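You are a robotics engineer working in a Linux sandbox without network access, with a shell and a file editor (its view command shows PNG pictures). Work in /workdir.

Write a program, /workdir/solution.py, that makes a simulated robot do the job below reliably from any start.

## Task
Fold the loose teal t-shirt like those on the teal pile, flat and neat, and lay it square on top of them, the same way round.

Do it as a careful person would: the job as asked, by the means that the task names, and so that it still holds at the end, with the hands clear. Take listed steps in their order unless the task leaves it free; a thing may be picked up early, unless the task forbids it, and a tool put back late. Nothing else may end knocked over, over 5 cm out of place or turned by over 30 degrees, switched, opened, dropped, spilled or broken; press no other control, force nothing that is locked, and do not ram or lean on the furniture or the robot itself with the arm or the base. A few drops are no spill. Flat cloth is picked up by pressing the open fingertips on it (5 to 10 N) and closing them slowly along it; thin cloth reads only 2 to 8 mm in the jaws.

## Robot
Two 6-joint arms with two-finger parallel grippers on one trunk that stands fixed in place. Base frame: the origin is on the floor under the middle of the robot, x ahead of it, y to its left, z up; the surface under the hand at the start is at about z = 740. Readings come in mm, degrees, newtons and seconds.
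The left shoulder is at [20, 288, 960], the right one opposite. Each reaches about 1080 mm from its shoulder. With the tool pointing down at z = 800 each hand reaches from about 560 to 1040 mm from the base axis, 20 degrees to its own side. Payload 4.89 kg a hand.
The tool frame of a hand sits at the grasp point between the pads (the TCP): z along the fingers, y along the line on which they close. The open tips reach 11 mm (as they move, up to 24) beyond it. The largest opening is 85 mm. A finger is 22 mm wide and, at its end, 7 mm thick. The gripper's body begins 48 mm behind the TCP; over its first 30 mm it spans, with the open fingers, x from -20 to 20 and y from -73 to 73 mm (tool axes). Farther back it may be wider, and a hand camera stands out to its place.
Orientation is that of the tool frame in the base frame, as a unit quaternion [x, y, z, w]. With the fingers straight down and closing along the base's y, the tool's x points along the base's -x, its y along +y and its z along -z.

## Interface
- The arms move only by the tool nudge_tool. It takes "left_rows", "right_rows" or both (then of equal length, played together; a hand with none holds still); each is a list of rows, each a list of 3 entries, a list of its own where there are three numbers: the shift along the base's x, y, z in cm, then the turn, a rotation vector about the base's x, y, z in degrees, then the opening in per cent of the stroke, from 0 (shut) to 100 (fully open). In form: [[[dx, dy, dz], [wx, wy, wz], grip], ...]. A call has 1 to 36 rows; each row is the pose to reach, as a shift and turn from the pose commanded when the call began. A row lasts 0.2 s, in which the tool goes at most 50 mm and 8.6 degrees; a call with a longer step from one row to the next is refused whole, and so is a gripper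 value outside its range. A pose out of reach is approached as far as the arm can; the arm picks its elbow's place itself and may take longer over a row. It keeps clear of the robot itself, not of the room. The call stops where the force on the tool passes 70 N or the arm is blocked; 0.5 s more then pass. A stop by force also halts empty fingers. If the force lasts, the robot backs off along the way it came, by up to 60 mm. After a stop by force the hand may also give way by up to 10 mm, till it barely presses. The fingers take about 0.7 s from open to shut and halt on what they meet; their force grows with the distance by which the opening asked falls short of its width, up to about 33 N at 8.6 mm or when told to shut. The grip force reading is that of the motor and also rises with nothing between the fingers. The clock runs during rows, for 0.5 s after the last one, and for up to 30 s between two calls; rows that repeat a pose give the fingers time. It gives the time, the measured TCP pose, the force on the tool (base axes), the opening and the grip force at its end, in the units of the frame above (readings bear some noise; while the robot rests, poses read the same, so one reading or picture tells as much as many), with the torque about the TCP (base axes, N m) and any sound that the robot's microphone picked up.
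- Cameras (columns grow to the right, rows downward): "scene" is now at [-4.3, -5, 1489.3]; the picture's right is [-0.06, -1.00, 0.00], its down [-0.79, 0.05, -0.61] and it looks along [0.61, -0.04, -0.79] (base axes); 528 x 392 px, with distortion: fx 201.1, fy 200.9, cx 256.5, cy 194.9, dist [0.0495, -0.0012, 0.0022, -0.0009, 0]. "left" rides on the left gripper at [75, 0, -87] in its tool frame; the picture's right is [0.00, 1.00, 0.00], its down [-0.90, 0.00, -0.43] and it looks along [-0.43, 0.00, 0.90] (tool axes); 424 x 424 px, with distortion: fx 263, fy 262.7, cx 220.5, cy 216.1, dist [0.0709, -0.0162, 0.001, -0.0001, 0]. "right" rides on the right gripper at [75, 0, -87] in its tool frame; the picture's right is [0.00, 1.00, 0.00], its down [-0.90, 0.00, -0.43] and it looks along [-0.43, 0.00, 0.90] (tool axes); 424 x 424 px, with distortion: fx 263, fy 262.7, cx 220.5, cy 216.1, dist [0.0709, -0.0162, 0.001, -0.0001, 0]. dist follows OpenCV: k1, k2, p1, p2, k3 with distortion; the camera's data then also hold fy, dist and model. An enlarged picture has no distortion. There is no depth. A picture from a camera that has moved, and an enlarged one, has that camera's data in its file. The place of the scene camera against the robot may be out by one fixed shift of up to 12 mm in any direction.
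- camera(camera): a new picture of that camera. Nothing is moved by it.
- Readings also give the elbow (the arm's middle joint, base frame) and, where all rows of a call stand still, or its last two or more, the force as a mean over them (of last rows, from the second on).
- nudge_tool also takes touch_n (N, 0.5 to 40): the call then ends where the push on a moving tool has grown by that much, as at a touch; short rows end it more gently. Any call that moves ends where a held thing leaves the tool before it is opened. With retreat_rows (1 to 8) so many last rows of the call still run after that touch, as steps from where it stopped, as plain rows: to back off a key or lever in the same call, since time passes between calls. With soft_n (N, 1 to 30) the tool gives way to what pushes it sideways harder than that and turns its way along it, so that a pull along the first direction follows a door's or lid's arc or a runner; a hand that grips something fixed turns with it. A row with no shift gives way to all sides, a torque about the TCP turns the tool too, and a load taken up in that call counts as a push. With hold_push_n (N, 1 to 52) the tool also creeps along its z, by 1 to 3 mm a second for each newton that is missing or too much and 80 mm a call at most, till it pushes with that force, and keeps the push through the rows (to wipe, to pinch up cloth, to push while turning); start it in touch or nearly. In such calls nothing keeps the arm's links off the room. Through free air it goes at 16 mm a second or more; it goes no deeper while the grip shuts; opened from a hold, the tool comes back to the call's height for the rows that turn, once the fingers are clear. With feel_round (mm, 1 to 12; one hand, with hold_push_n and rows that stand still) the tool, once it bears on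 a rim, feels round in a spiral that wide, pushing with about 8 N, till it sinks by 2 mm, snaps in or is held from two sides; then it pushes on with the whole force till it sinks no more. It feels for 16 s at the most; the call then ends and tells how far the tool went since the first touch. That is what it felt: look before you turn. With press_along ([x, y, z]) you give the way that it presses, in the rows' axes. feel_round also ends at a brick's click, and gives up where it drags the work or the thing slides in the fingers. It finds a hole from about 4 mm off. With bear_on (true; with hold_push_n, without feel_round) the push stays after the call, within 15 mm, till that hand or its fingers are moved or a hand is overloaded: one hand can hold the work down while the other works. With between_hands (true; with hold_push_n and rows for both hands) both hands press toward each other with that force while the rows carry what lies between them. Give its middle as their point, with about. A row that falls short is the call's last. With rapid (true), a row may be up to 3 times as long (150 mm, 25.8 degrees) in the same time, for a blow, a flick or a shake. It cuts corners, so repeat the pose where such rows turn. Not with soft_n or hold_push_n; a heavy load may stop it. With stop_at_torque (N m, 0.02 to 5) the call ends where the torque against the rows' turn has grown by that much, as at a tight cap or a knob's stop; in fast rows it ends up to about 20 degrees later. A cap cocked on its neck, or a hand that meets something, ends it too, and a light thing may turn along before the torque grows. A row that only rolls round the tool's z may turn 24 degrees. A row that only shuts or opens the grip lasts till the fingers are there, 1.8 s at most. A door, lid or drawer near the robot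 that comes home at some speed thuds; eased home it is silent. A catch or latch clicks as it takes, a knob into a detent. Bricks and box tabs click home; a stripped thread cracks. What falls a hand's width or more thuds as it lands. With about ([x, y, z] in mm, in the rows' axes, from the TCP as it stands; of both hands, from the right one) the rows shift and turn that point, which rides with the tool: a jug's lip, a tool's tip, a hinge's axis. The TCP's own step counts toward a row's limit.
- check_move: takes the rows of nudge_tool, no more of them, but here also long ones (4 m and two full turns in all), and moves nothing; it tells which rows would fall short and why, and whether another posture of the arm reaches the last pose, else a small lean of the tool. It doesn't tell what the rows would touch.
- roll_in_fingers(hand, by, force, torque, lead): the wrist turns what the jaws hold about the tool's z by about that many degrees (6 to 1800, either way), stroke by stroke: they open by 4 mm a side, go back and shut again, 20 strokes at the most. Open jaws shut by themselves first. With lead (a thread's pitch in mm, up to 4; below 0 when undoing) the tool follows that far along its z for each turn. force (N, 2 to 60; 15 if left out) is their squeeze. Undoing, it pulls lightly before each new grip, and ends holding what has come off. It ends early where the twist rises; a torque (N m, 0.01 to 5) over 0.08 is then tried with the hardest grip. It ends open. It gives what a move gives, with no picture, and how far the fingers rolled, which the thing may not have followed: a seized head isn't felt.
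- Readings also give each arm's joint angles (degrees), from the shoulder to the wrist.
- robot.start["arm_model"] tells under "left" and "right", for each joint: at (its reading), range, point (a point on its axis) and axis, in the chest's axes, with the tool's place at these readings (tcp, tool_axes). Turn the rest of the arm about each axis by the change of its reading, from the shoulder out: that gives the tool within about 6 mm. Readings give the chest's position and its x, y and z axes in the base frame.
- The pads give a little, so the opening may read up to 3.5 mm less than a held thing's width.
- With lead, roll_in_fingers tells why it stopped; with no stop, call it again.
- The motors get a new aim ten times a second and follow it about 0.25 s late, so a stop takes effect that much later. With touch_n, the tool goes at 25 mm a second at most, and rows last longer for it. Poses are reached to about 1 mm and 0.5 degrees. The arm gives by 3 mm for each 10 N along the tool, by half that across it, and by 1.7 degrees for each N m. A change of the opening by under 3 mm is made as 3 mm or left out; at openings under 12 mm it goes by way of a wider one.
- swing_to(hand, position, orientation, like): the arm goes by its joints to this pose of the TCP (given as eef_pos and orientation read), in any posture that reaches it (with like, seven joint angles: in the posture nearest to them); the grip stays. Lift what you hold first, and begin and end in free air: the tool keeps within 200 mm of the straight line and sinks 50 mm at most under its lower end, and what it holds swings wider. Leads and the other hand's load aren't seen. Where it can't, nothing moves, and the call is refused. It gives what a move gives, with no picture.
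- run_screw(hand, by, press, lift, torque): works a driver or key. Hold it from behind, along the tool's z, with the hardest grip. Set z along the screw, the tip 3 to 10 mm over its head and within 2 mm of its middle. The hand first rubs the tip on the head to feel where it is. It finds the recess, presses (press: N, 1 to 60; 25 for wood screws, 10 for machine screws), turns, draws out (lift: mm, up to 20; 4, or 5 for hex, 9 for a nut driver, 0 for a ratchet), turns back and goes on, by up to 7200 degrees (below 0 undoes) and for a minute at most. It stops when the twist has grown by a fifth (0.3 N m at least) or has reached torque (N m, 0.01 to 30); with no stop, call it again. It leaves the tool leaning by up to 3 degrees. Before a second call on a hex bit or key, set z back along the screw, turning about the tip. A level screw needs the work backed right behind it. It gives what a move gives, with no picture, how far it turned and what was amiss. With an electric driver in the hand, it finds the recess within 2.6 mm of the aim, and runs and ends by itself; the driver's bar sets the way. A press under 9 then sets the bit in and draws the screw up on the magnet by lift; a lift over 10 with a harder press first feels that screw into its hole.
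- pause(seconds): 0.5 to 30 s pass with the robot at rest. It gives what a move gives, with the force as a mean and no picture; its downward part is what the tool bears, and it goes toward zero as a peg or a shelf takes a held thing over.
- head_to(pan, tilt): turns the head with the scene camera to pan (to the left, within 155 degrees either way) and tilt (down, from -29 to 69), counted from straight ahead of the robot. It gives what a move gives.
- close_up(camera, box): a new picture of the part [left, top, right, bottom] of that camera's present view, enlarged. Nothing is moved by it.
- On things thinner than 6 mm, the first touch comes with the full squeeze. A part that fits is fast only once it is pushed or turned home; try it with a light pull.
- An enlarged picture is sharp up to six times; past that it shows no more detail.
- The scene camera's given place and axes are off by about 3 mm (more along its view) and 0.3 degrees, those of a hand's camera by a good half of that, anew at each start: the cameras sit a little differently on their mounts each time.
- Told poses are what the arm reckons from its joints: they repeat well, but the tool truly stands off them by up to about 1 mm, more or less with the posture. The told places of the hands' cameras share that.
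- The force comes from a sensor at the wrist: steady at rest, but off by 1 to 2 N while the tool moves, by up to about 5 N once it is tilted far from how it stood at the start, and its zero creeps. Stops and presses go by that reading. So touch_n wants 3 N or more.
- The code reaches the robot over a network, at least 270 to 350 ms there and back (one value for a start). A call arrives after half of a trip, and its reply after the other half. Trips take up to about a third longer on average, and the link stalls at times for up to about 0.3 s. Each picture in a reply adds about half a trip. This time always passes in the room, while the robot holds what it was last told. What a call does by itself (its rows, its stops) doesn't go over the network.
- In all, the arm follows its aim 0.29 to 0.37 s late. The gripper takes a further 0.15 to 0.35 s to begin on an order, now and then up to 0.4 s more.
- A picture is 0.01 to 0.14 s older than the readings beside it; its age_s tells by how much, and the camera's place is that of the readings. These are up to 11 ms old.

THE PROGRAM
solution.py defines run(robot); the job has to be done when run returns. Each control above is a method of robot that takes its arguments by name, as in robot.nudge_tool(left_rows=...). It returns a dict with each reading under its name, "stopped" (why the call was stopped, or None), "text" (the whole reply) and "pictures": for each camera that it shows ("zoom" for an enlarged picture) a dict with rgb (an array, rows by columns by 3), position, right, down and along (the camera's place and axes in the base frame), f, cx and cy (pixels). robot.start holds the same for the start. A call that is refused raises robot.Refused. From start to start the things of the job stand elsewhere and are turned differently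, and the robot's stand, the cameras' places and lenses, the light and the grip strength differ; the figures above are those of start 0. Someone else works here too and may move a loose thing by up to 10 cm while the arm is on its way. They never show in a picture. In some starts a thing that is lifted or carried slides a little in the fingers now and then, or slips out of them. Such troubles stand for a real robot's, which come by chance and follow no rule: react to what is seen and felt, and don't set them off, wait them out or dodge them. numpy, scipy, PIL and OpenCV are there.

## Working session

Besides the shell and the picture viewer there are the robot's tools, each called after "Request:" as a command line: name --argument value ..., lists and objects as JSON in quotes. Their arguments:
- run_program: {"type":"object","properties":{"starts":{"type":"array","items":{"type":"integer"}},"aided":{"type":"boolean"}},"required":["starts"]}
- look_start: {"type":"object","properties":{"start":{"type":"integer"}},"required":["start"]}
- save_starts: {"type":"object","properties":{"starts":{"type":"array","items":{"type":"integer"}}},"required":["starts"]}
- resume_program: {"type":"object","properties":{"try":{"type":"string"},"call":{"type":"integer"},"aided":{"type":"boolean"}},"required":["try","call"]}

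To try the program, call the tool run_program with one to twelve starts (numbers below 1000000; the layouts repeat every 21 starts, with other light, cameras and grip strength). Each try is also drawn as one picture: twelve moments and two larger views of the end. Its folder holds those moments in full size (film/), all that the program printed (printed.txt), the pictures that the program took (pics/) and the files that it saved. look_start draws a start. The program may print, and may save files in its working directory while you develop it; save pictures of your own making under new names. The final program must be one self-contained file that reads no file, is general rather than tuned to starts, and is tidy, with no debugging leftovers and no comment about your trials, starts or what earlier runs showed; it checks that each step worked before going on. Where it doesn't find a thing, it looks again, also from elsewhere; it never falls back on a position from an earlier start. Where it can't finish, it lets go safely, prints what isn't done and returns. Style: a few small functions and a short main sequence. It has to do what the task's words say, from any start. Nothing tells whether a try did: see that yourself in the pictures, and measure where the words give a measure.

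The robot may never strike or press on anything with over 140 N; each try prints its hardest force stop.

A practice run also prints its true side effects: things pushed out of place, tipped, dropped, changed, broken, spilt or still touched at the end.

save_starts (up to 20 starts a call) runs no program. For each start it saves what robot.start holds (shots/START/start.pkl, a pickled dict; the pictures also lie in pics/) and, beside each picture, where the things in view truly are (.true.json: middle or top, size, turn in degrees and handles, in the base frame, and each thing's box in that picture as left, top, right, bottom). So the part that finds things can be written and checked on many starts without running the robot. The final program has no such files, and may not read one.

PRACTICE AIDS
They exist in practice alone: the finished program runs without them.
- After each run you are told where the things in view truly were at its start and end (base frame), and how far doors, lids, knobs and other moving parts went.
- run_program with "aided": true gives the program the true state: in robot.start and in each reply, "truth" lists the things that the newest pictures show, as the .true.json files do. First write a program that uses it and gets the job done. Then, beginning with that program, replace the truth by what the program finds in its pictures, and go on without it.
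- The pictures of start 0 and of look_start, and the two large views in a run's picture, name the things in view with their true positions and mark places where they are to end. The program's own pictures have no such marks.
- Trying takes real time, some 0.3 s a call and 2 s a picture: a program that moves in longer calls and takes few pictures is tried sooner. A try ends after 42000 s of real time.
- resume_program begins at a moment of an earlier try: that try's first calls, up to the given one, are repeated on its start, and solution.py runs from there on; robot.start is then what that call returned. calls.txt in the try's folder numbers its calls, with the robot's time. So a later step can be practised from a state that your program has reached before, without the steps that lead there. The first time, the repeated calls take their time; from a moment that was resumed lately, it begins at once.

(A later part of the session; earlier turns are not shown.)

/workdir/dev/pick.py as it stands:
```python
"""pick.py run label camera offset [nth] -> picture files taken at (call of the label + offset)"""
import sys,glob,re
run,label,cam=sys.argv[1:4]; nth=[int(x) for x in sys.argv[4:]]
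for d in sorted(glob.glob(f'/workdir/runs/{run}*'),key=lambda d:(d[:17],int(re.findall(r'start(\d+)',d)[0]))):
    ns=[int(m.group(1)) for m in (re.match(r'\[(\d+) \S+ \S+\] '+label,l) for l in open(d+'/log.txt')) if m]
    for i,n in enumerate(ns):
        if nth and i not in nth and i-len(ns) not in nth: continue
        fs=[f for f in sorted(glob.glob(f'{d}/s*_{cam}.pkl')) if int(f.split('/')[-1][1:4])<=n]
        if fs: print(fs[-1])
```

```bash
cd /workdir/dev; sed -n 520,830p core.py
```

```text
    """A layer on the upright plane through both hands: 5 mm a cell, downward and from the left hand to the right."""
    left, right = poses["left"][:3], poses["right"][:3]
    line = np.linspace(left, right, int(np.linalg.norm(right - left) / 5))
    drop = np.arange(0, min(left[2], right[2]) - TABLE_Z, 5)
    return sight.at(layer, line - drop[:, None, None] * [0, 0, 1])


# ---------------------------------------------------------------- basic acts

def viewpoint(hand, target, z=1200):
    """A pose from which the hand's camera looks down at a place on the table."""
    base = shoulder(hand)[:2]
    out = np.asarray(target) - [50, 0] - base
    xy = base + unit(bearing(out)) * np.clip(np.linalg.norm(out), 360, 690 + 0.5 * (1200 - z))
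    lean = np.degrees(np.arctan((target - xy + [75, 0]) / (z + 87 - TABLE_Z))) - [12, 0]
    return pose(xy, z, lean, 0, STROKE)


def look(rig, targets, z=1200, first=()):
    """Pictures from the given hands, each brought over its target."""
    rig.move(*first, {hand: viewpoint(hand, target, z) for hand, target in targets.items()})
    return [rig.picture(hand) for hand in targets]


def pinch_poses(table, hand, xy, yaw, opening, surface=TABLE_Z + 3, slack=30, tilt=0, flips=(0, 180)):
    """Poses with both fingertips on a place, closing across the yaw and leaning along it; the nearest to the wish first."""
    tilts, turns, flips = (v.ravel() for v in np.meshgrid(range(-48, 49, 6), range(-slack, slack + 1, 10), flips))
    heading = bearing(xy - shoulder(hand)[:2])
    yaws = heading + wrap(yaw + turns + flips - heading)
    ways, reach = unit(yaws).T, tip_reach(opening)
    cosines, sines = unit(tilts)
    poses = np.c_[xy - ways * (reach * sines)[:, None], surface + reach * cosines + 11 * abs(sines),
                  ways * tilts[:, None], yaws, np.full(len(yaws), opening)]
    poses = poses[np.argsort(abs(tilts - tilt) + 0.6 * abs(turns) + 0.05 * abs(yaws))]
    return poses[allowed(hand, poses, table) & allowed(hand, poses + [0, 0, 70, 0, 0, 0, 0], table)]


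def plan_pinch(rig, places, **wishes):
    """A pinching pose for each hand's place, with the arms clear of each other; a wish may be given by hand."""
    choices = {hand: rig.poses[hand][None] for hand in SIDE}
    for hand, place in places.items():
        own = {name: wish[hand] if isinstance(wish, dict) else wish for name, wish in wishes.items()}
        choices[hand] = pinch_poses(rig.table, hand, place, **own)
    first, second = sorted(SIDE, key=lambda hand: len(choices[hand]))
    for chosen in choices[first][:40]:
        clear = choices[second][arm_gap(second, choices[second], chosen) > 25]
        if len(clear):
            return {hand: chosen if hand == first else clear[0] for hand in places}
    raise Trouble("the shirt cannot be reached where it is to be pinched")


def raised(poses, by, opening=None):
    return {hand: np.r_[p[:2], p[2] + by, p[3:6], p[6] if opening is None else opening] for hand, p in poses.items()}


def pinch(rig, poses, above=60, press=7, least=1.0):
    """Press the open fingertips on the cloth and close them; tell whether all the hands caught enough."""
    rig.move(raised(poses, above), raised(poses, 14), raised(poses, 1))
    if rig.shut(list(poses), press, least):
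        return True
    rig.holding -= set(poses)
    rig.move(raised(poses, 4), rest=3)
    rig.move(raised(poses, 60))
    return False


def let_go(rig, hands, opening=28):
    """Open the hands; gives the leg that takes them back and up."""
    rig.holding -= set(hands)
    rig.move({hand: rig.shifted(hand, opening=opening) for hand in hands})
    return {hand: rig.shifted(hand, rotation(rig.poses[hand]).apply([0, 0, -50]) + [0, 0, 25]) for hand in hands}


# ---------------------------------------------------------------- opening the shirt out

def free_middle(table, pile):
    """The y nearest to the robot's middle about which the shirt's length finds room beside the pile."""
    return max(pile.world(FOLDED)[:, 1].max() + 14 + LENGTH / 2, min(0, table.left - LENGTH / 2))


def front_line(table):
    """The x up to which the shirt is laid toward the robot."""
    return max(table.near + 22, 340)


def survey(rig):
    """Look the table over with both hands; gives the pictures and the pile's frame."""
    table = rig.table
    for shift in (0, -110, 110):
        x = (table.near + table.far) / 2 + shift
        sights = look(rig, {"left": (x, table.left - 380), "right": (x, table.right + 340 + shift / 2)}, 1230)
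        pile = find_pile(Plan(sights, table, PILE_Z))
        if pile:
            return sights, pile
    raise Trouble("the pile is not in sight")


def take_tip(rig, hand, sights, pile):
    """Pinch the part of the loose shirt that sticks out most."""
    plan = Plan(sights, rig.table, TABLE_Z + 15, agree=True).leave_out(pile.world(FOLDED), 20)
    tip = find_tip(plan)
    aside = {OTHER[hand]: pose((430, 400 * SIDE[OTHER[hand]]), 1150, opening=STROKE)}
    for attempt in range(4):
        rig.move({**aside, hand: viewpoint(hand, tip + [30, 0], 1000)})
        plan = Plan([rig.picture(hand)], rig.table, TABLE_Z + 8).leave_out(pile.world(FOLDED), 20)
        expected, tip = tip, find_tip(plan)
        trace("tip", expected, tip, plan=plan, marks=[expected, tip])
        if np.linalg.norm(tip - expected) < 90:
            place, inward = corner_near(plan, tip, 5 + 6 * attempt)
            if pinch(rig, plan_pinch(rig, {hand: place}, yaw=inward, opening=50), above=130):
                return
    raise Trouble("the loose shirt could not be picked up")


def hanging_pose(rig, hand):
    """As high as the hand gets over a part of the table that both hands reach."""
    xy = np.array([np.clip(rig.table.near + 200, 600, 680), min(0, rig.table.left - 150)])
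    out = xy - shoulder(hand)[:2]
    z = 1060 + np.sqrt(790 ** 2 - (np.sqrt(out @ out - 131 ** 2) - 242) ** 2)
    heading = bearing(out) + 10 * SIDE[hand]
    return pose(xy, z, 90 * unit(heading), heading)


def take_lowest(rig, holder):
    """Let the shirt hang from one hand and take its lowest corner with the other."""
    hand, top = OTHER[holder], hanging_pose(rig, holder)
    side = SIDE[hand]
    heading = bearing(top[:2] - shoulder(hand)[:2]) - 12 * side

    def facing(point, distance, around=0):
        turned = heading - side * around / 2
        return pose(point[:2] - distance * unit(heading - side * around), point[2], 75 * unit(turned), turned, STROKE)

    corner = top[:3] + [*20 * unit(top[5]), -760]
    lift = {holder: rig.shifted(holder, (0, 0, max(0, 1000 - rig.poses[holder][2])))}
    for attempt in range(4):
        rig.move(*([] if attempt else [lift]), {holder: top, hand: facing(corner, 230, 42)}, rest=8)
        sights = [rig.picture("scene"), rig.picture(hand)]
        corner = find_lowest(sights, top)
        rig.move({hand: facing(corner, 130)})
        rough, corner = corner, find_lowest(sights + [rig.picture(hand)], top)
        trace("lowest", rough, corner, truth=True)
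        rig.move({hand: facing(corner, 80)}, {hand: facing(corner, -2 - 12 * (attempt % 2))}, speed=160)
        if rig.shut([hand]):
            trace("took", shoot=[hand], rig=rig, truth=True)
            return
        rig.move({hand: facing(corner, 0)}, {hand: facing(corner, 150)})
        top[5] += 35 * SIDE[holder]
    raise Trouble("the lowest corner of the shirt could not be taken")


def spread_poses(x, middle, span, z, tilt=30):
    return {hand: pose((x, middle + side * span / 2), z, tilt * unit(-50 * side), -50 * side) for hand, side in SIDE.items()}


def hem_hand_of(rig):
    """The hand at the hem, if the shirt hangs open between a hem corner and the opposite cuff."""
    cloth = upright_view(rig.picture("scene"), "cloth", rig.poses) > 0
    labels, count = ndimage.label(cloth)
    if not count:
        return None
    cloth = labels == np.bincount(labels.ravel())[1:].argmax() + 1
    depths = 5 * (cloth * np.arange(len(cloth))[:, None]).max(0)
    near_left, near_right = depths[14:30].mean(), depths[-30:-14].mean()
    trace("diagonal", depths[::8], cloth.sum() / 4, near_left, near_right, truth=True)
    if np.array_split(depths, 3)[1].mean() < 285 or abs(near_left - near_right) < 50:
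        return None
    return "left" if near_left < near_right else "right"


def hands_apart(rig):
    return np.linalg.norm((rig.poses["left"] - rig.poses["right"])[:3])


def stretch_out(rig, middle):
    """Bring both hands level over the far part of the table and draw the cloth between them taut."""
    span = hands_apart(rig) + 10
    rig.move(spread_poses(front_line(rig.table) + 490, min(middle / 2, rig.table.left - span / 2), span, 1330))
    rig.feel({hand: rig.shifted(hand, (0, 45 * side, 0)) for hand, side in SIDE.items()}, 3.5)


def hand_over(rig, holder):
    """Leave the shirt hanging from the other hand."""
    span, top = hands_apart(rig), hanging_pose(rig, OTHER[holder])
    level = spread_poses(top[0], top[1], 0.8 * span, 1370, 60)
    under = level[holder].copy()
    under[:3] = top[:3] + np.array([0, 0.42 * SIDE[holder], -0.72]) * span
    rig.move(level, {OTHER[holder]: top, holder: under})
    let_go(rig, [holder], STROKE)


def hold_diagonally(rig, holder, middle):
    """Pass the shirt from hand to hand till they hold a hem corner and the opposite cuff; gives the hand at the hem."""
    for attempt in range(3):
        if attempt:
            hand_over(rig, holder)
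            holder = OTHER[holder]
        take_lowest(rig, holder)
        trace("span", hands_apart(rig))
        if hands_apart(rig) > 630:
            stretch_out(rig, middle)
            hem_hand = hem_hand_of(rig)
            if hem_hand:
                return hem_hand
    raise Trouble("the shirt did not open out")


def take_shoulder(rig, hem_hand, pile):
    """Lay the hanging sleeve on the table and move the hand at the cuff over to its shoulder; gives the places held."""
    hand, side = OTHER[hem_hand], SIDE[hem_hand]
    x, y = rig.poses[hem_hand][:2]
    laid = spread_poses(front_line(rig.table) + 10, (y + rig.poses[hand][1]) / 2, hands_apart(rig) - 30, 845, 0)
    rig.move(raised(rig.poses, -85), laid)
    cuff = np.array([x - 30, y - 200 * side])
    first = [let_go(rig, [hand], STROKE)]
    for attempt in range(3):
        sights = look(rig, {hand: cuff - [90, 170 * side]}, 1100, first)
        plan = Plan(sights, rig.table, TABLE_Z + 4).leave_out(pile.world(FOLDED), 15)
        edge = plan.edge()
        edge = edge[edge[:, 0] > cuff[0] - 230]
        if len(edge) < 100:
            break
        cuff, first = edge[(edge @ unit(33 * side)).argmax()], []
        frame = Frame(Frame(cuff, 133 * side).world(-CUFF * [1, -side]), 133 * side)
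        frame = plan.fit(OUTLINE, frame, edge=edge)
        place = frame.world((SHOULDER_HOLD + [4 * attempt, 0]) * [1, -side])
        trace("cuff", cuff - [x, y], frame, plan=plan, marks=[cuff, place], outline=frame.world(OUTLINE), truth=True)
        if pinch(rig, plan_pinch(rig, {hand: place}, yaw=frame.angle, opening=40, slack=50)):
            return {hand: SHOULDER_HOLD, hem_hand: CORNER_HOLD}
    raise Trouble("the shoulder could not be taken")


# ---------------------------------------------------------------- folding

def lay_out(rig, holds, middle):
    """Lift the shirt by a shoulder and the hem and lay it toward the robot, the held side folded on top; gives its frame."""
    hem_hand = max(holds, key=lambda hand: holds[hand][0])
    side, front, drop = SIDE[hem_hand], front_line(rig.table), CUFF[1] + FOLD
    yaws = {hand: 90 * np.sign(rig.poses[hand][5] or 1) for hand in SIDE}

    def hands_at(out, height, lean=0, flap=(0, 1)):
        return {hand: pose((front + out + flap[0] * (across - FOLD), middle + side * (along - LENGTH / 2) + 7 * SIDE[hand]),
                           TABLE_Z + height + flap[1] * (across - FOLD), (lean, 0), yaws[hand])
                for hand, (along, across) in holds.items()}

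    rig.move({hand: rig.shifted(hand, (0, -8 * SIDE[hand], 1020 - rig.poses[hand][2])) for hand in SIDE},
             hands_at(330, drop + 55), hands_at(min(drop + 40, min(1020, rig.table.far - 50) - front), drop + 50), rest=3)
    trace("hanging", hands_apart(rig), shoot=["scene"], rig=rig, truth=True)
    rig.move(raised(rig.poses, -25), hands_at(20, 45, 25), hands_at(0, 34, 25, (0.85, 0)), speed=200)
    frame = Frame(np.array([front + FOLD, middle - side * LENGTH / 2]), 90 * side)
    trace("laid", frame, rig=rig, truth=True)
    return frame


def look_at_shirt(rig, frame, pile):
    """Let the shirt go and look at both its ends."""
    ends = sorted((frame.world([along, 0]) + [25, 0] for along in (140, LENGTH - 140)), key=lambda p: -p[1])
    sights = look(rig, dict(zip(SIDE, ends)), first=[let_go(rig, SIDE)])
    return Plan(sights, rig.table, TABLE_Z + 5).leave_out(pile.world(FOLDED), 12)


def pinch_places(rig, places, least=1.0, **wishes):
    """Pinch a place with each hand, pressing harder if they catch too little."""
    poses = plan_pinch(rig, places, **wishes)
    if not any(pinch(rig, poses, press=press, least=enough) for press, enough in ((7, least), (10, 1.0), (10, 1.0))):
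        raise Trouble("a pinch caught no cloth")


def ends_of_line(plan, frame, across):
    """Where the cloth begins and ends along a line of a frame."""
    along, aside = frame.local(plan.places(plan.cloth)).T
    along = along[abs(aside - across) < 6]
    if not len(along):
        raise Trouble("the shirt does not lie as expected")
    return np.array([along.min(), along.max()])


def sides_at(plan, frame, along):
    """Where the cloth begins and ends across a frame."""
    return ends_of_line(plan, Frame(frame.origin, frame.angle + 90), -along)


def by_side(frame, points):
    """Two points of the shirt's frame, each given to the hand on its side."""
    return dict(zip(SIDE, sorted(np.array(points), key=lambda p: -frame.world(p)[1])))


def take_fold_line(rig, plan, frame, sign):
    """Pinch both ends of one side's fold line; gives the places held."""
    start, end = ends_of_line(plan, frame, sign * FOLD)
    points = by_side(frame, [(start + 15, sign * FOLD), (end - 14, sign * FOLD)])
    pinch_places(rig, {hand: frame.world(p) for hand, p in points.items()}, yaw=frame.angle, opening=40)
    return {hand: p * [1, sign] for hand, p in points.items()}


def turn_over(rig, line, arch, short, drop, height):
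    """Carry the pinched cloth over a fold line, whose frame points to the hands; on a slip, lay it back and tell so."""
    starts, middles, ends = dict(rig.poses), {}, {}
    landings = {hand: line.world(line.local(grip_point(start)[:2]) * [-1, 1] + [short, 0]) for hand, start in starts.items()}
    for hand in sorted(SIDE, key=lambda h: -np.linalg.norm(landings[h] - shoulder(h)[:2])):
        start, out = starts[hand], short - line.local(landings[hand])[0]
        wanted = pose(landings[hand], TABLE_Z + height, 30 * unit(line.angle), start[5])
        ends[hand] = rig.fitted(hand, wanted, ends.get(OTHER[hand]), GRIP_DEPTH)
        middles[hand] = start + (ends[hand] - start) * out / (2 * out - short) + [0, 0, arch * out, 0, 0, 0, 0]
    try:
        rig.move(raised(starts, 12), middles, raised(ends, drop), ends, speed=170)
    except Slip:
        rig.holding.clear()
        halfway = {hand: (starts[hand] + rig.poses[hand]) / 2 for hand in SIDE}
        rig.move(raised(halfway, np.linalg.norm((halfway["left"] - starts["left"])[:2]) / 2), raised(starts, 6), speed=170)
        return False
```

```bash
cd /workdir/dev; sed -n 830,1100p core.py; cat devrun.py meas.py
```

```text
        return False
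    trace("flap", shoot=["scene"], rig=rig, truth=True)
    return True


def fit_sides(plan, frame, far_side):
    """The frame of a shirt that has its near side folded in and its far side this wide, and the area (cm2) amiss."""
    far = np.sign(frame.axes[1, 0])
    outline = np.c_[OUTLINE[:, 0], far * np.clip(OUTLINE[:, 1], -FOLD - 2, far_side)]
    edge = plan.edge()
    if far_side > HALF_BODY:
        edge = edge[far * frame.local(edge)[:, 1] > -90]
    frame = plan.fit(outline, frame, edge=edge)
    misfit = plan.misfit(frame.world(outline), 20)
    trace("one side" if far_side > HALF_BODY else "both sides", frame, misfit, plan=plan, outline=frame.world(outline), truth=True)
    return frame, misfit.sum()


def fold_far_side(rig, plan, frame):
    """Fold the far side in, parallel to the near edge."""
    far = np.sign(frame.axes[1, 0])
    edge = frame.local(plan.edge()) * [1, far]
    cuff, corner = edge[(edge @ unit(92)).argmax()], edge[(edge @ unit(45)).argmax()]
    points = by_side(frame, np.array([cuff + [0, -24], corner + [-14, -16]]) * [1, far])
    alongs = np.linspace(100, LENGTH - 60, 8)
    slope, near = np.polyfit(alongs - LENGTH / 2, [(far * sides_at(plan, frame, along)).min() for along in alongs], 1)
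    across, slant = np.clip(near + 2 * FOLD + 2, FOLD - 14, FOLD + 14), np.clip(np.degrees(slope), -2.5, 2.5)
    trace("near edge", near, np.degrees(slope))
    pinch_places(rig, {hand: frame.world(p) for hand, p in points.items()}, yaw=frame.angle, opening=40, slack=90)
    line = Frame(frame.world([LENGTH / 2, far * across]), frame.angle + far * (90 + slant))
    turn_over(rig, line, arch=0.55, short=24, drop=15, height=25)


def fold_in_half(rig, plan, frame):
    """Carry the strip's right end over to the left; gives the fold's frame, pointing to the open end, or None."""
    # Pinching the fold later draws some of the upper half into it, so that half is made the longer for it.
    collar_right = frame.axes[0, 1] > 0
    line = Frame(frame.world([CROSS_FOLD + (26 if collar_right else -26), 0]), frame.angle + 180 * collar_right)
    trace("strip", np.array([sides_at(plan, frame, a) for a in range(80, 700, 100)]).T.round().tolist())
    end = np.mean([ends_of_line(plan, line, across)[1] for across in (-105, 105)]) - END_DEPTH
    corners = line.world([[end, across] for across in sides_at(plan, line, end - 30) + [END_INSET, -END_INSET]])
    places = min((dict(zip(SIDE, order)) for order in (corners, corners[::-1])),
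                 key=lambda places: max(np.linalg.norm(p - way * line.axes[0] - shoulder(hand)[:2])
                                        for hand, p in places.items() for way in (0, 2 * end - SLACK - 50)))
    pinch_places(rig, places, 2.0, yaw=line.angle + 90, opening=60, surface=TABLE_Z + 4, slack=90)
    if turn_over(rig, line, arch=0.9, short=SLACK + 50, drop=SLACK, height=32):
        return Frame(line.origin, line.angle + 180)
    return None


def fold_up(rig, frame, pile):
    """Look at the laid-out shirt and make the fold that is due, till it is a packet; gives its fold's frame."""
    for _ in range(7):
        plan = look_at_shirt(rig, frame, pile)
        strip, amiss = fit_sides(plan, frame, FOLD + 2)
        if amiss < 35:
            frame, fold = strip, fold_in_half(rig, plan, strip)
            if fold:
                return fold, wrap(frame.angle)
            continue
        frame, amiss = fit_sides(plan, frame, CUFF[1])
        face_up = (plan.spots("orange") & plan.cloth).sum() * CELL ** 2 > 300
        if amiss > 100:
            break
        if face_up or amiss > 50:
            holds = take_fold_line(rig, plan, frame, np.sign(frame.axes[1, 0]))
            frame = lay_out(rig, holds, free_middle(rig.table, pile))
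        else:
            fold_far_side(rig, plan, frame)
    raise Trouble("the shirt would not lie flat")


# ---------------------------------------------------------------- stacking

def parked(hand):
    return {hand: pose((450, 400 * SIDE[hand]), 1150, opening=STROKE)}


def look_at_pile(rig, near, first=(), z=PILE_Z):
    for shift in ([-20, 0], [-80, 50], [40, 50]):
        sights = look(rig, {"right": near + shift}, first=first)
        pile, first = find_pile(Plan(sights, rig.table, z), near), ()
        if pile:
            return pile
    raise Trouble("the pile is not in sight")


def push_path(table, pile, axis, distance):
    """The right hand's poses for sliding the pile along one of its axes with the open fingers, or None."""
    way = pile.angle + 90 * axis + 180 * (distance < 0)
    face, travel = pile.origin - unit(way) * PILE_SIZE[axis] / 2, abs(distance)
    for gap, tilt, yaw in product((34, 18), range(8, -41, -4), sorted((wrap(way), wrap(way + 180)), key=abs)):
        size = 11 * abs(unit(tilt)).sum()
        stops = (-gap, 120), (-gap, 50), (-gap, 5), (travel, 5), (travel - 30, 5), (travel - 30, 120)
        path = np.array([pose(face + unit(way) * (along - size), TABLE_Z + size + height, tilt * unit(way), yaw, STROKE)
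                         for along, height in stops])
        if allowed("right", path, table).all():
            return [{"right": p} for p in path]
    return None


def slide_pile(rig, pile, goal, axes, z=PILE_Z):
    """Slide the pile to a goal, along one of its axes at a time; gives where it is then."""
    for axis in axes + axes:
        pile = Frame(pile.origin, goal.angle)
        distance = pile.local(goal.origin)[axis]
        path = abs(distance) > 20 and push_path(rig.table, pile, axis, distance)
        if path:
            trace("push", axis, distance)
            rig.move({**path[0], **parked("left")}, path[1])
            rig.feel(path[2], 12)
            if rig.poses["right"][2] > path[2]["right"][2] + 12:
                pile = look_at_pile(rig, pile.origin, path[:1], z)
                continue
            rig.move(path[3], speed=110)
            pile = look_at_pile(rig, pile.origin + distance * pile.axes[axis], path[4:], z)
    if np.linalg.norm(pile.origin - goal.origin) > 35:
        raise Trouble("the pile could not be slid into place")


def fold_holds(rig, frame, span, z, tilts=None, twists=None):
    """Poses that hold the fold with its middle at a frame's origin and the print facing along the frame."""
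    poses = {}
    for hand, side in SIDE.items():
        xy = frame.world([0, side * span / 2])
        heading = bearing(xy - shoulder(hand)[:2]) + 12 * side
        yaw = np.clip(frame.angle + (twists[hand] if twists else -90 * side), heading - 160, heading + 160)
        lean = (tilts[hand] if tilts else 0) * frame.axes[1]
        poses[hand] = rig.fitted(hand, pose(xy, z, lean, yaw), poses.get(OTHER[hand]), GRIP_DEPTH)
    return poses


def laying_frames(pile):
    """Where the fold is held as the collar touches the pile, and where it is let go."""
    return [Frame(pile.world([along, 3]), pile.angle) for along in (186, -156)]


def can_lay(rig, pile):
    try:
        for frame, z in zip(laying_frames(pile), (CARRY_Z, RELEASE_Z)):
            fold_holds(rig, frame, 2 * HOLD, z)
    except Trouble:
        return False
    return True


def working_place(rig, pile, fold):
    """The nearest place at which both hands reach the whole pile and from which it can be slid back."""
    shifts = [(a, b) for a in (0, *range(30, 271, 15)) for b in (0, *range(30, 421, 15))]
    for nearer, left in sorted(shifts, key=lambda shift: sum(shift) + 70 * np.count_nonzero(shift)):
        corner, goal = (Frame(pile.world([along, left]), pile.angle) for along in (0, -nearer))
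        outline = goal.world(FOLDED)
        pushes = [(pile, 1, left), (corner, 0, -nearer), (goal, 0, nearer), (corner, 1, -left)]
        if (outline[:, 0].min() > rig.table.near - 30 and (not left or fold.local(outline)[:, 0].max() < -45)
                and can_lay(rig, Frame(goal.origin + [15, -20], goal.angle))
                and all(push_path(rig.table, *push) for push in pushes if push[2])):
            return goal
    raise Trouble("the pile is out of both hands' reach")


def take_packet(rig, fold, facing, pile):
    """Look at the folded shirt and pinch its fold, leaning the tools as they will lean over the pile."""
    sights = look(rig, {"left": fold.world([100, 0])}, 1150, [parked("right")])
    plan = Plan(sights, rig.table, TABLE_Z + 10).leave_out(pile.world(FOLDED), 12)
    outline, edge = box(0, 320, 2 * FOLD + 16), plan.edge()
    fold = plan.fit(outline, fold, (60, 40, 25))
    fold = plan.fit(outline, fold, (25, 15, 10, 8), edge[fold.local(edge)[:, 0] < 220])
    trace("packet", fold, plan.misfit(fold.world(outline), 45), np.array([ends_of_line(plan, fold, a) for a in (-100, 0, 100)]).T.round().tolist(),
          np.array([sides_at(plan, fold, a) for a in (30, 130, 230)]).T.round().tolist(), plan=plan, outline=fold.world(outline), truth=True)
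    if plan.misfit(fold.world(outline), 45).sum() > 40:
        raise Trouble("the shirt did not fold neatly")
    middle = np.mean([sides_at(plan, fold, along) for along in (40, 80)])
    places = [fold.world([ends_of_line(plan, fold, across)[0] + 14, across]) for across in (middle - HOLD, middle + HOLD)]
    places.sort(key=lambda place: -place @ unit(facing + 90))
    top = fold_holds(rig, laying_frames(pile)[0], 2 * HOLD, CARRY_Z)
    pinch_places(rig, dict(zip(SIDE, places)), 4.0, opening=53, surface=TABLE_Z + 6, slack=20, flips=(0,),
                 yaw={hand: facing - 90 * side for hand, side in SIDE.items()},
                 tilt={hand: np.clip(-side * top[hand][3:5] @ pile.axes[1], 0, 36) for hand, side in SIDE.items()})


def lay_on_pile(rig, facing, pile):
    """Lift the shirt by its pinched fold, bring it over the pile's collar end and lay it down toward the robot."""
    points = np.array([grip_point(rig.poses[hand])[:2] for hand in SIDE])
    start, span = Frame(points.mean(0), facing), np.linalg.norm(points[0] - points[1]) + 3
    twists = {hand: rig.poses[hand][5] - facing for hand in SIDE}
    tilts = {hand: rig.poses[hand][3:5] @ start.axes[1] for hand in SIDE}

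    def between(first, last, share, z):
        frame = Frame(first.origin + (last.origin - first.origin) * share, first.angle + (last.angle - first.angle) * share)
        return fold_holds(rig, frame, span, z, tilts, twists)

    top, end = laying_frames(pile)
    rig.move(raised(rig.poses, 30), *[between(start, top, share, CARRY_Z) for share in np.linspace(0, 1, 6)], speed=190, rest=3)
    seen = find_prints(Plan([rig.picture("right")], rig.table, PILE_Z))
    trace("over", [(pile.local(p.origin), wrap(p.angle - pile.angle)) for p in seen], shoot=["scene"], rig=rig, truth=True)
    rig.move(between(top, end, 0, CARRY_Z - 20), between(top, end, 0.5, (CARRY_Z + RELEASE_Z) / 2 - 5),
             between(top, end, 1, RELEASE_Z), speed=160)
    trace("down", truth=True)
    return let_go(rig, SIDE)


def look_at_stack(rig, pile, first):
    """How the shirt lies on the pile: the frame that its print gives, and the area (cm2) that sticks out."""
    sights = look(rig, {"right": pile.origin - [20, 0]}, first=[*first, parked("left")])
    plan = Plan(sights, rig.table, PILE_Z + 16)
    prints = find_prints(plan)
    outline = pile.world(box(-183, 177, PILE_SIZE[1]))
    outside = plan.misfit(outline, 12)[0]
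    trace("stacked", [(pile.local(p.origin), wrap(p.angle - pile.angle)) for p in prints], outside,
          plan=plan, outline=outline, truth=True, shoot=["scene"], rig=rig)
    return (prints[0] if prints else None), outside


CARRY_Z, RELEASE_Z = PILE_Z + FOLDED_LENGTH + 5, PILE_Z + 26
HOLD, END_INSET, END_DEPTH, SLACK, PAT = 66, 36, 28, 70, False


def fold_shirt(rig, hand, sights, pile):
    """Open the loose shirt out and fold it on the table; gives its fold's frame and the bearing from collar to hem."""
    middle = free_middle(rig.table, pile)
    rig.note(rig.robot.head_to(pan=float(bearing([700, middle / 2])), tilt=38))
    take_tip(rig, hand, sights, pile)
    hem_hand = hold_diagonally(rig, hand, middle)
    holds = take_shoulder(rig, hem_hand, pile)
    fold, facing = fold_up(rig, lay_out(rig, holds, middle), pile)
    rig.move(let_go(rig, SIDE), {**parked("left"), "right": viewpoint("right", pile.origin - [20, 0])})
    return fold, facing


def put_down(rig, pile):
    """Lower what the hands hold onto the free part of the table, let it go and draw the hands back."""
    held, rig.holding = rig.holding, set()
    x, y = front_line(rig.table) + 250, free_middle(rig.table, pile)
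    over = {hand: pose((x, y + 130 * SIDE[hand] * (len(held) - 1)), 1200) for hand in held}
    lift = {hand: rig.shifted(hand, (0, 0, max(0, 1000 - rig.poses[hand][2]))) for hand in SIDE}
    if held:
        with suppress(Trouble, rig.robot.Refused):
            rig.move(lift, {**parked("left"), **parked("right"), **over}, raised(over, -380))
    rig.move(let_go(rig, SIDE, STROKE))
    rig.move({hand: rig.shifted(hand, (0, 0, max(0, 950 - rig.poses[hand][2]))) for hand in SIDE}, {**parked("left"), **parked("right")})


def run(robot):
    rig = Rig(robot)
    rig.table = find_table(Sight(robot.start["pictures"]["scene"], rig.poses))
    for hand in ("left", "right") * 2:
        sights, home = survey(rig)
        try:
            fold, facing = fold_shirt(rig, hand, sights, home)
            break
        except Trouble as trouble:
            trace("TROUBLE", trouble)
            print("Starting over:", trouble)
            put_down(rig, home)
    pile = home = look_at_pile(rig, home.origin)
    goal = working_place(rig, home, fold)
    trace("goal", home, home.local(goal.origin))
    if np.linalg.norm(goal.origin - home.origin) > 1:
        slide_pile(rig, home, goal, (1, 0))
        pile = look_at_pile(rig, goal.origin)
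    take_packet(rig, fold, facing, pile)
    shirt, outside = look_at_stack(rig, pile, [lay_on_pile(rig, facing, pile)])
    if PAT:
        for along, across in PAT:
            spot = {"right": rig.fitted("right", pose(pile.world([along, across]), PILE_Z + 24, yaw=pile.angle, opening=70))}
            rig.move(raised(spot, 50), spot, spot, spot, raised(spot, 50), speed=120)
        look_at_stack(rig, pile, [])
    if np.linalg.norm(goal.origin - home.origin) > 1:
        slide_pile(rig, pile, home, (0, 1), PILE_Z + 12)
        look_at_stack(rig, home, [])
"""dev hooks around core"""
import os, time, pickle, traceback, numpy as np, cv2
import core
np.set_printoptions(precision=1, suppress=True, linewidth=200, legacy='1.25')
class Spy:
    def __init__(s,robot):
        s._r=robot; s.cap=9999; s.start=robot.start; s.Refused=robot.Refused; s.n=0; s.truth=robot.start.get('truth'); s.clock=robot.start.get('clock',0); s.t0=time.time()
    def __getattr__(s,name):
        f=getattr(s._r,name)
        def call(**k):
            if s.clock>s.cap: raise SystemError('time cap')
            r=f(**k); s.n+=1
            if 'truth' in r: s.truth=r['truth']
            s.clock=r.get('clock',s.clock)
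            return r
        return call
def draw(plan,marks=(),outline=None):
    im=sum(cv2.remap(np.float32(s.picture['rgb']),*core.project(s.picture,plan.points),1)*(w==plan.weights.max(0))[...,None] for s,w in zip(plan.sights,plan.weights))
    im=np.uint8(np.clip(im*1.25,0,255)); im[~plan.cloth&~plan.bare]//=2
    im=cv2.resize(im,None,fx=2,fy=2); px=lambda p:np.int32(np.round((np.asarray(p)-plan.corner)[...,::-1]/core.CELL*2+.5))
    for p in px(plan.edge())[::2]: im[p[1],p[0]]=(0,255,0)
    if outline is not None: cv2.polylines(im,[px(outline)],True,(255,0,0),1)
    for m,c in zip(marks,[(255,255,0),(255,0,255),(255,255,255),(0,255,255)]*3): cv2.circle(im,tuple(px(m)),3,c,-1)
    return im[::-1,::-1,::-1]
def fmt(x):
    if isinstance(x,core.Frame): return f'Frame({np.round(x.origin)},{x.angle:.1f})'
    if isinstance(x,(float,np.floating)): return f'{x:.2f}'
    return str(x)
def hook(robot,out='.',quiet=False):
    spy=Spy(robot); log=open(f'{out}/log.txt','w'); 
    def say(*a): print(f'[{spy.n} {spy.clock:.0f}s {time.time()-spy.t0:.0f}]',*a,file=log,flush=True)
    def trace(*what,rig=None,reply=None,plan=None,marks=(),outline=None,truth=False,shoot=(),keep=None):
        if reply is not None:
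            extra=[l for l in reply['text'].split('\n') if not l.startswith(('clock','left_','right_','chest','head','left joints','right joints'))]
            say('  .',*[f"{h[0]}{np.round(rig.poses[h][:6]).astype(int).tolist()} w{rig.width(h)} F{reply[h+'_force']}" for h in core.SIDE],*(['!!']+extra if extra else [])); return
        for c in shoot: rig.picture(c)
        say(*map(fmt,what))
        if plan is not None: cv2.imwrite(f"{out}/v{spy.n:03d}_{what[0].replace(' ','_')}.png",draw(plan,marks,outline))
        if truth and spy.truth:
            for t in spy.truth:
                if 'loose' in t['name']: say('    T',{k:(np.array(v).astype(int).tolist() if isinstance(v,list) else v) for k,v in t.items() if k not in('name','box')})
        if keep: pickle.dump(keep,open(f'{out}/{what[0]}.pkl','wb'))
    core.trace=trace
    if not hasattr(core.Rig,'_pic'): core.Rig._pic=core.Rig.picture
    def picture(self,camera):
        s=core.Rig._pic(self,camera)
        if not quiet: pickle.dump((s.picture,dict(self.poses),self.table,spy.truth),open(f'{out}/s{spy.n:03d}_{camera}.pkl','wb'))
        return s
    core.Rig.picture=picture
    spy.say=say
    return spy
def start_no():
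    import re
    return int(re.findall(r'start(\d+)',os.getcwd())[-1])
def guarded(spy,f):
    try: f(spy); spy.say('END ok')
    except Exception as e:
        spy.say('END',traceback.format_exc()); print('FAILED',repr(e))
"""meas.py run [nth]: stacked shirt in the pile's frame (picture + numbers)"""
import sys,re,glob,pickle,subprocess,numpy as np,cv2,core,geo,devrun
from core import *
run=sys.argv[1]; nth=sys.argv[2:] or ['0']; ims=[]
for f in subprocess.run(['python','pick.py',run,'stacked','right',*nth],capture_output=True,text=True).stdout.split():
    p,poses,tab,truth=pickle.load(open(f,'rb')); d=f.rsplit('/',1)[0]; n=int(f.split('/')[-1][1:4])
    tp=[t for t in truth or [] if 'folded' in t['name'] and t['centre'][2]>760]
    if tp: pile=Frame(np.array(tp[0]['centre'][:2]),tp[0]['yaw']+90)
    else:
        l=[l for l in open(d+'/log.txt') if re.match(r'\[\d+ .*\] pile',l) and int(l[1:].split()[0])<=n][-1]
        m=re.findall(r'Frame\(\[(.*?)\],(.*?)\)',l)[-1]; pile=Frame(np.array(m[0].split(),float),float(m[1]))
    s=Sight(p,poses); plan=Plan([s],tab,783); E=pile.local(plan.places(plan.cloth&plan.inside(pile.world(FOLDED),120)))
    sides=[(round(E[abs(E[:,0]-a)<5,1].min()),round(E[abs(E[:,0]-a)<5,1].max())) for a in (-150,-50,50,110)]
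    pr=find_prints(Plan([s],tab,797))
    print(d[-8:],'along',E[:,0].min().round(),E[:,0].max().round(),'across',E[:,1].min().round(),E[:,1].max().round(),'size',np.ptp(E,axis=0).round(),sides,[(pile.local(q.origin).round().tolist(),round(wrap(q.angle-pile.angle),1)) for q in pr])
    A,B=np.meshgrid(np.arange(230,-230,-1.),np.arange(195,-195,-1.),indexing='ij'); P=np.dstack([pile.world(np.dstack([A,B])),0*A+785])
    im=np.uint8(255*(cv2.remap(p['rgb'],*project(p,P),cv2.INTER_CUBIC)/255)**.7); px=lambda a,b:(int(195-b),int(230-a))
    cv2.rectangle(im,px(175,142),px(-184,-142),(255,255,0),1)
    for t in truth or []:
        if 'loose' in t['name']:
            L=lambda q:np.c_[pile.local(np.array(q)[:,:2]),np.array(q)[:,2]].round().astype(int).tolist()
            print('    corners',L(t['corners']),'own',L(t['own_corners']+[t['neck']]),'top',t['top_z'])
            for c in L(t['own_corners']+[t['neck']]): cv2.circle(im,px(*c[:2]),3,(255,0,255),-1)
            for c in L(t['corners']): cv2.circle(im,px(*c[:2]),3,(0,255,0),-1)
    cv2.putText(im,d[-8:],(3,455),0,.5,(255,0,0)); ims.append(im)
c=4 if len(ims)>10 else 5
ims+=[ims[0]*0]*(-len(ims)%c); geo.save('/tmp/a.png',np.vstack([np.hstack(ims[i:i+c]) for i in range(0,len(ims),c)]))
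```

```bash
cd /workdir/dev; python meas.py 009
```

```text
start168 along -184.0 163.0 across -133.0 197.0 size [347. 330.] [(-128, 146), (-129, 174), (-132, 195), (-131, 177)] [([-16.0, 11.0], 6.2)]
    corners [[-158, 132, 795], [-176, -113, 793], [134, -121, 788], [99, 196, 778]] own [[91, 89, 780], [134, -41, 787], [56, -40, 794], [84, 141, 781], [154, 1, 781]] top 820.0
start170 along -179.0 190.0 across -136.0 166.0 size [369. 302.] [(-130, 136), (-131, 156), (-134, 158), (-134, 166)] [([21.0, -12.0], 6.5)]
    corners [[-159, 108, 788], [-172, -116, 798], [156, -133, 788], [136, 182, 757]] own [[134, 46, 786], [101, -50, 789], [87, -27, 795], [140, 146, 778], [169, -1, 792]] top 833.0
start172 along -180.0 180.0 across -150.0 161.0 size [360. 311.] [(-142, 137), (-150, 158), (-149, 153), (-146, 145)] [([-11.0, -8.0], 14.7)]
    corners [[-149, 133, 792], [-161, -130, 799], [152, -121, 800], [128, 143, 785]] own [[108, 83, 781], [118, -49, 788], [79, -36, 796], [79, 62, 800], [155, -6, 781]] top 830.0
start174 along -181.0 166.0 across -140.0 213.0 size [348. 352.] [(-133, 135), (-132, 178), (-134, 211), (-140, 156)] [([-14.0, 1.0], 9.6)]
    corners [[-153, 126, 802], [-172, -121, 792], [135, -135, 781], [83, 229, 745]] own [[123, 117, 781], [139, -51, 788], [53, -84, 792], [75, 168, 743], [145, -3, 787]] top 833.0
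start177 along -179.0 182.0 across -142.0 158.0 size [360. 301.] [(-132, 151), (-140, 154), (-141, 158), (-136, 152)] [([11.0, 7.0], 7.3)]
    corners [[-163, 148, 799], [-171, -126, 808], [164, -129, 797], [133, 154, 775]] own [[130, 46, 786], [86, -37, 794], [52, -90, 792], [76, 19, 791], [171, -3, 781]] top 821.0
start178 along -181.0 164.0 across -151.0 139.0 size [346. 290.] [(-134, 139), (-145, 128), (-151, 132), (-146, 131)] [([-4.0, -26.0], 15.4)]
    corners [[-155, 140, 800], [-172, -122, 793], [140, -132, 803], [159, 120, 801]] own [[167, 71, 789], [109, -39, 799], [8, -19, 790], [32, 63, 793], [147, -7, 788]] top 824.0
start180 along -181.0 181.0 across -159.0 160.0 size [361. 319.] [(-138, 155), (-146, 154), (-157, 160), (-142, 146)] [([3.0, 25.0], 10.7)]
    corners [[-160, 144, 805], [-166, -136, 786], [152, -126, 780], [162, 125, 796]] own [[156, 85, 782], [112, -72, 788], [95, -7, 787], [27, 36, 795], [157, 50, 786]] top 831.0
start182 along -179.0 198.0 across -144.0 179.0 size [378. 323.] [(-136, 157), (-136, 164), (-137, 170), (-139, 175)] [([22.0, 12.0], 10.8)]
    corners [[-165, -134, 797], [172, -145, 781], [124, 190, 749], [-167, 146, 800]] own [[125, 27, 787], [106, -44, 788], [124, -4, 780], [101, 69, 791], [189, 26, 776]] top 817.0
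start185 along -184.0 176.0 across -136.0 146.0 size [360. 281.] [(-132, 131), (-133, 136), (-134, 142), (-133, 143)] [([-0.0, -8.0], 5.3)]
    corners [[-172, 134, 801], [-171, -122, 791], [160, -127, 801], [125, 146, 779]] own [[135, 57, 782], [113, -23, 790], [77, -40, 790], [64, -7, 806], [160, 6, 784]] top 824.0
start187 along -180.0 203.0 across -165.0 148.0 size [384. 313.] [(-134, 144), (-144, 139), (-156, 142), (-163, 142)] [([27.0, -13.0], 0.8)]
    corners [[-176, -112, 796], [168, -151, 801], [172, 121, 790], [-149, 136, 806]] own [[121, 56, 781], [69, -3, 793], [94, -36, 780], [73, 20, 794], [187, -26, 779]] top 828.0
start188 along -181.0 193.0 across -137.0 161.0 size [374. 298.] [(-133, 143), (-136, 153), (-135, 157), (-135, 156)] [([24.0, 4.0], 7.7)]
    corners [[-165, 138, 812], [-172, -128, 803], [179, -123, 794], [135, 164, 755]] own [[123, 85, 781], [72, -30, 790], [104, -39, 785], [66, 29, 785], [184, 6, 781]] top 832.0
```

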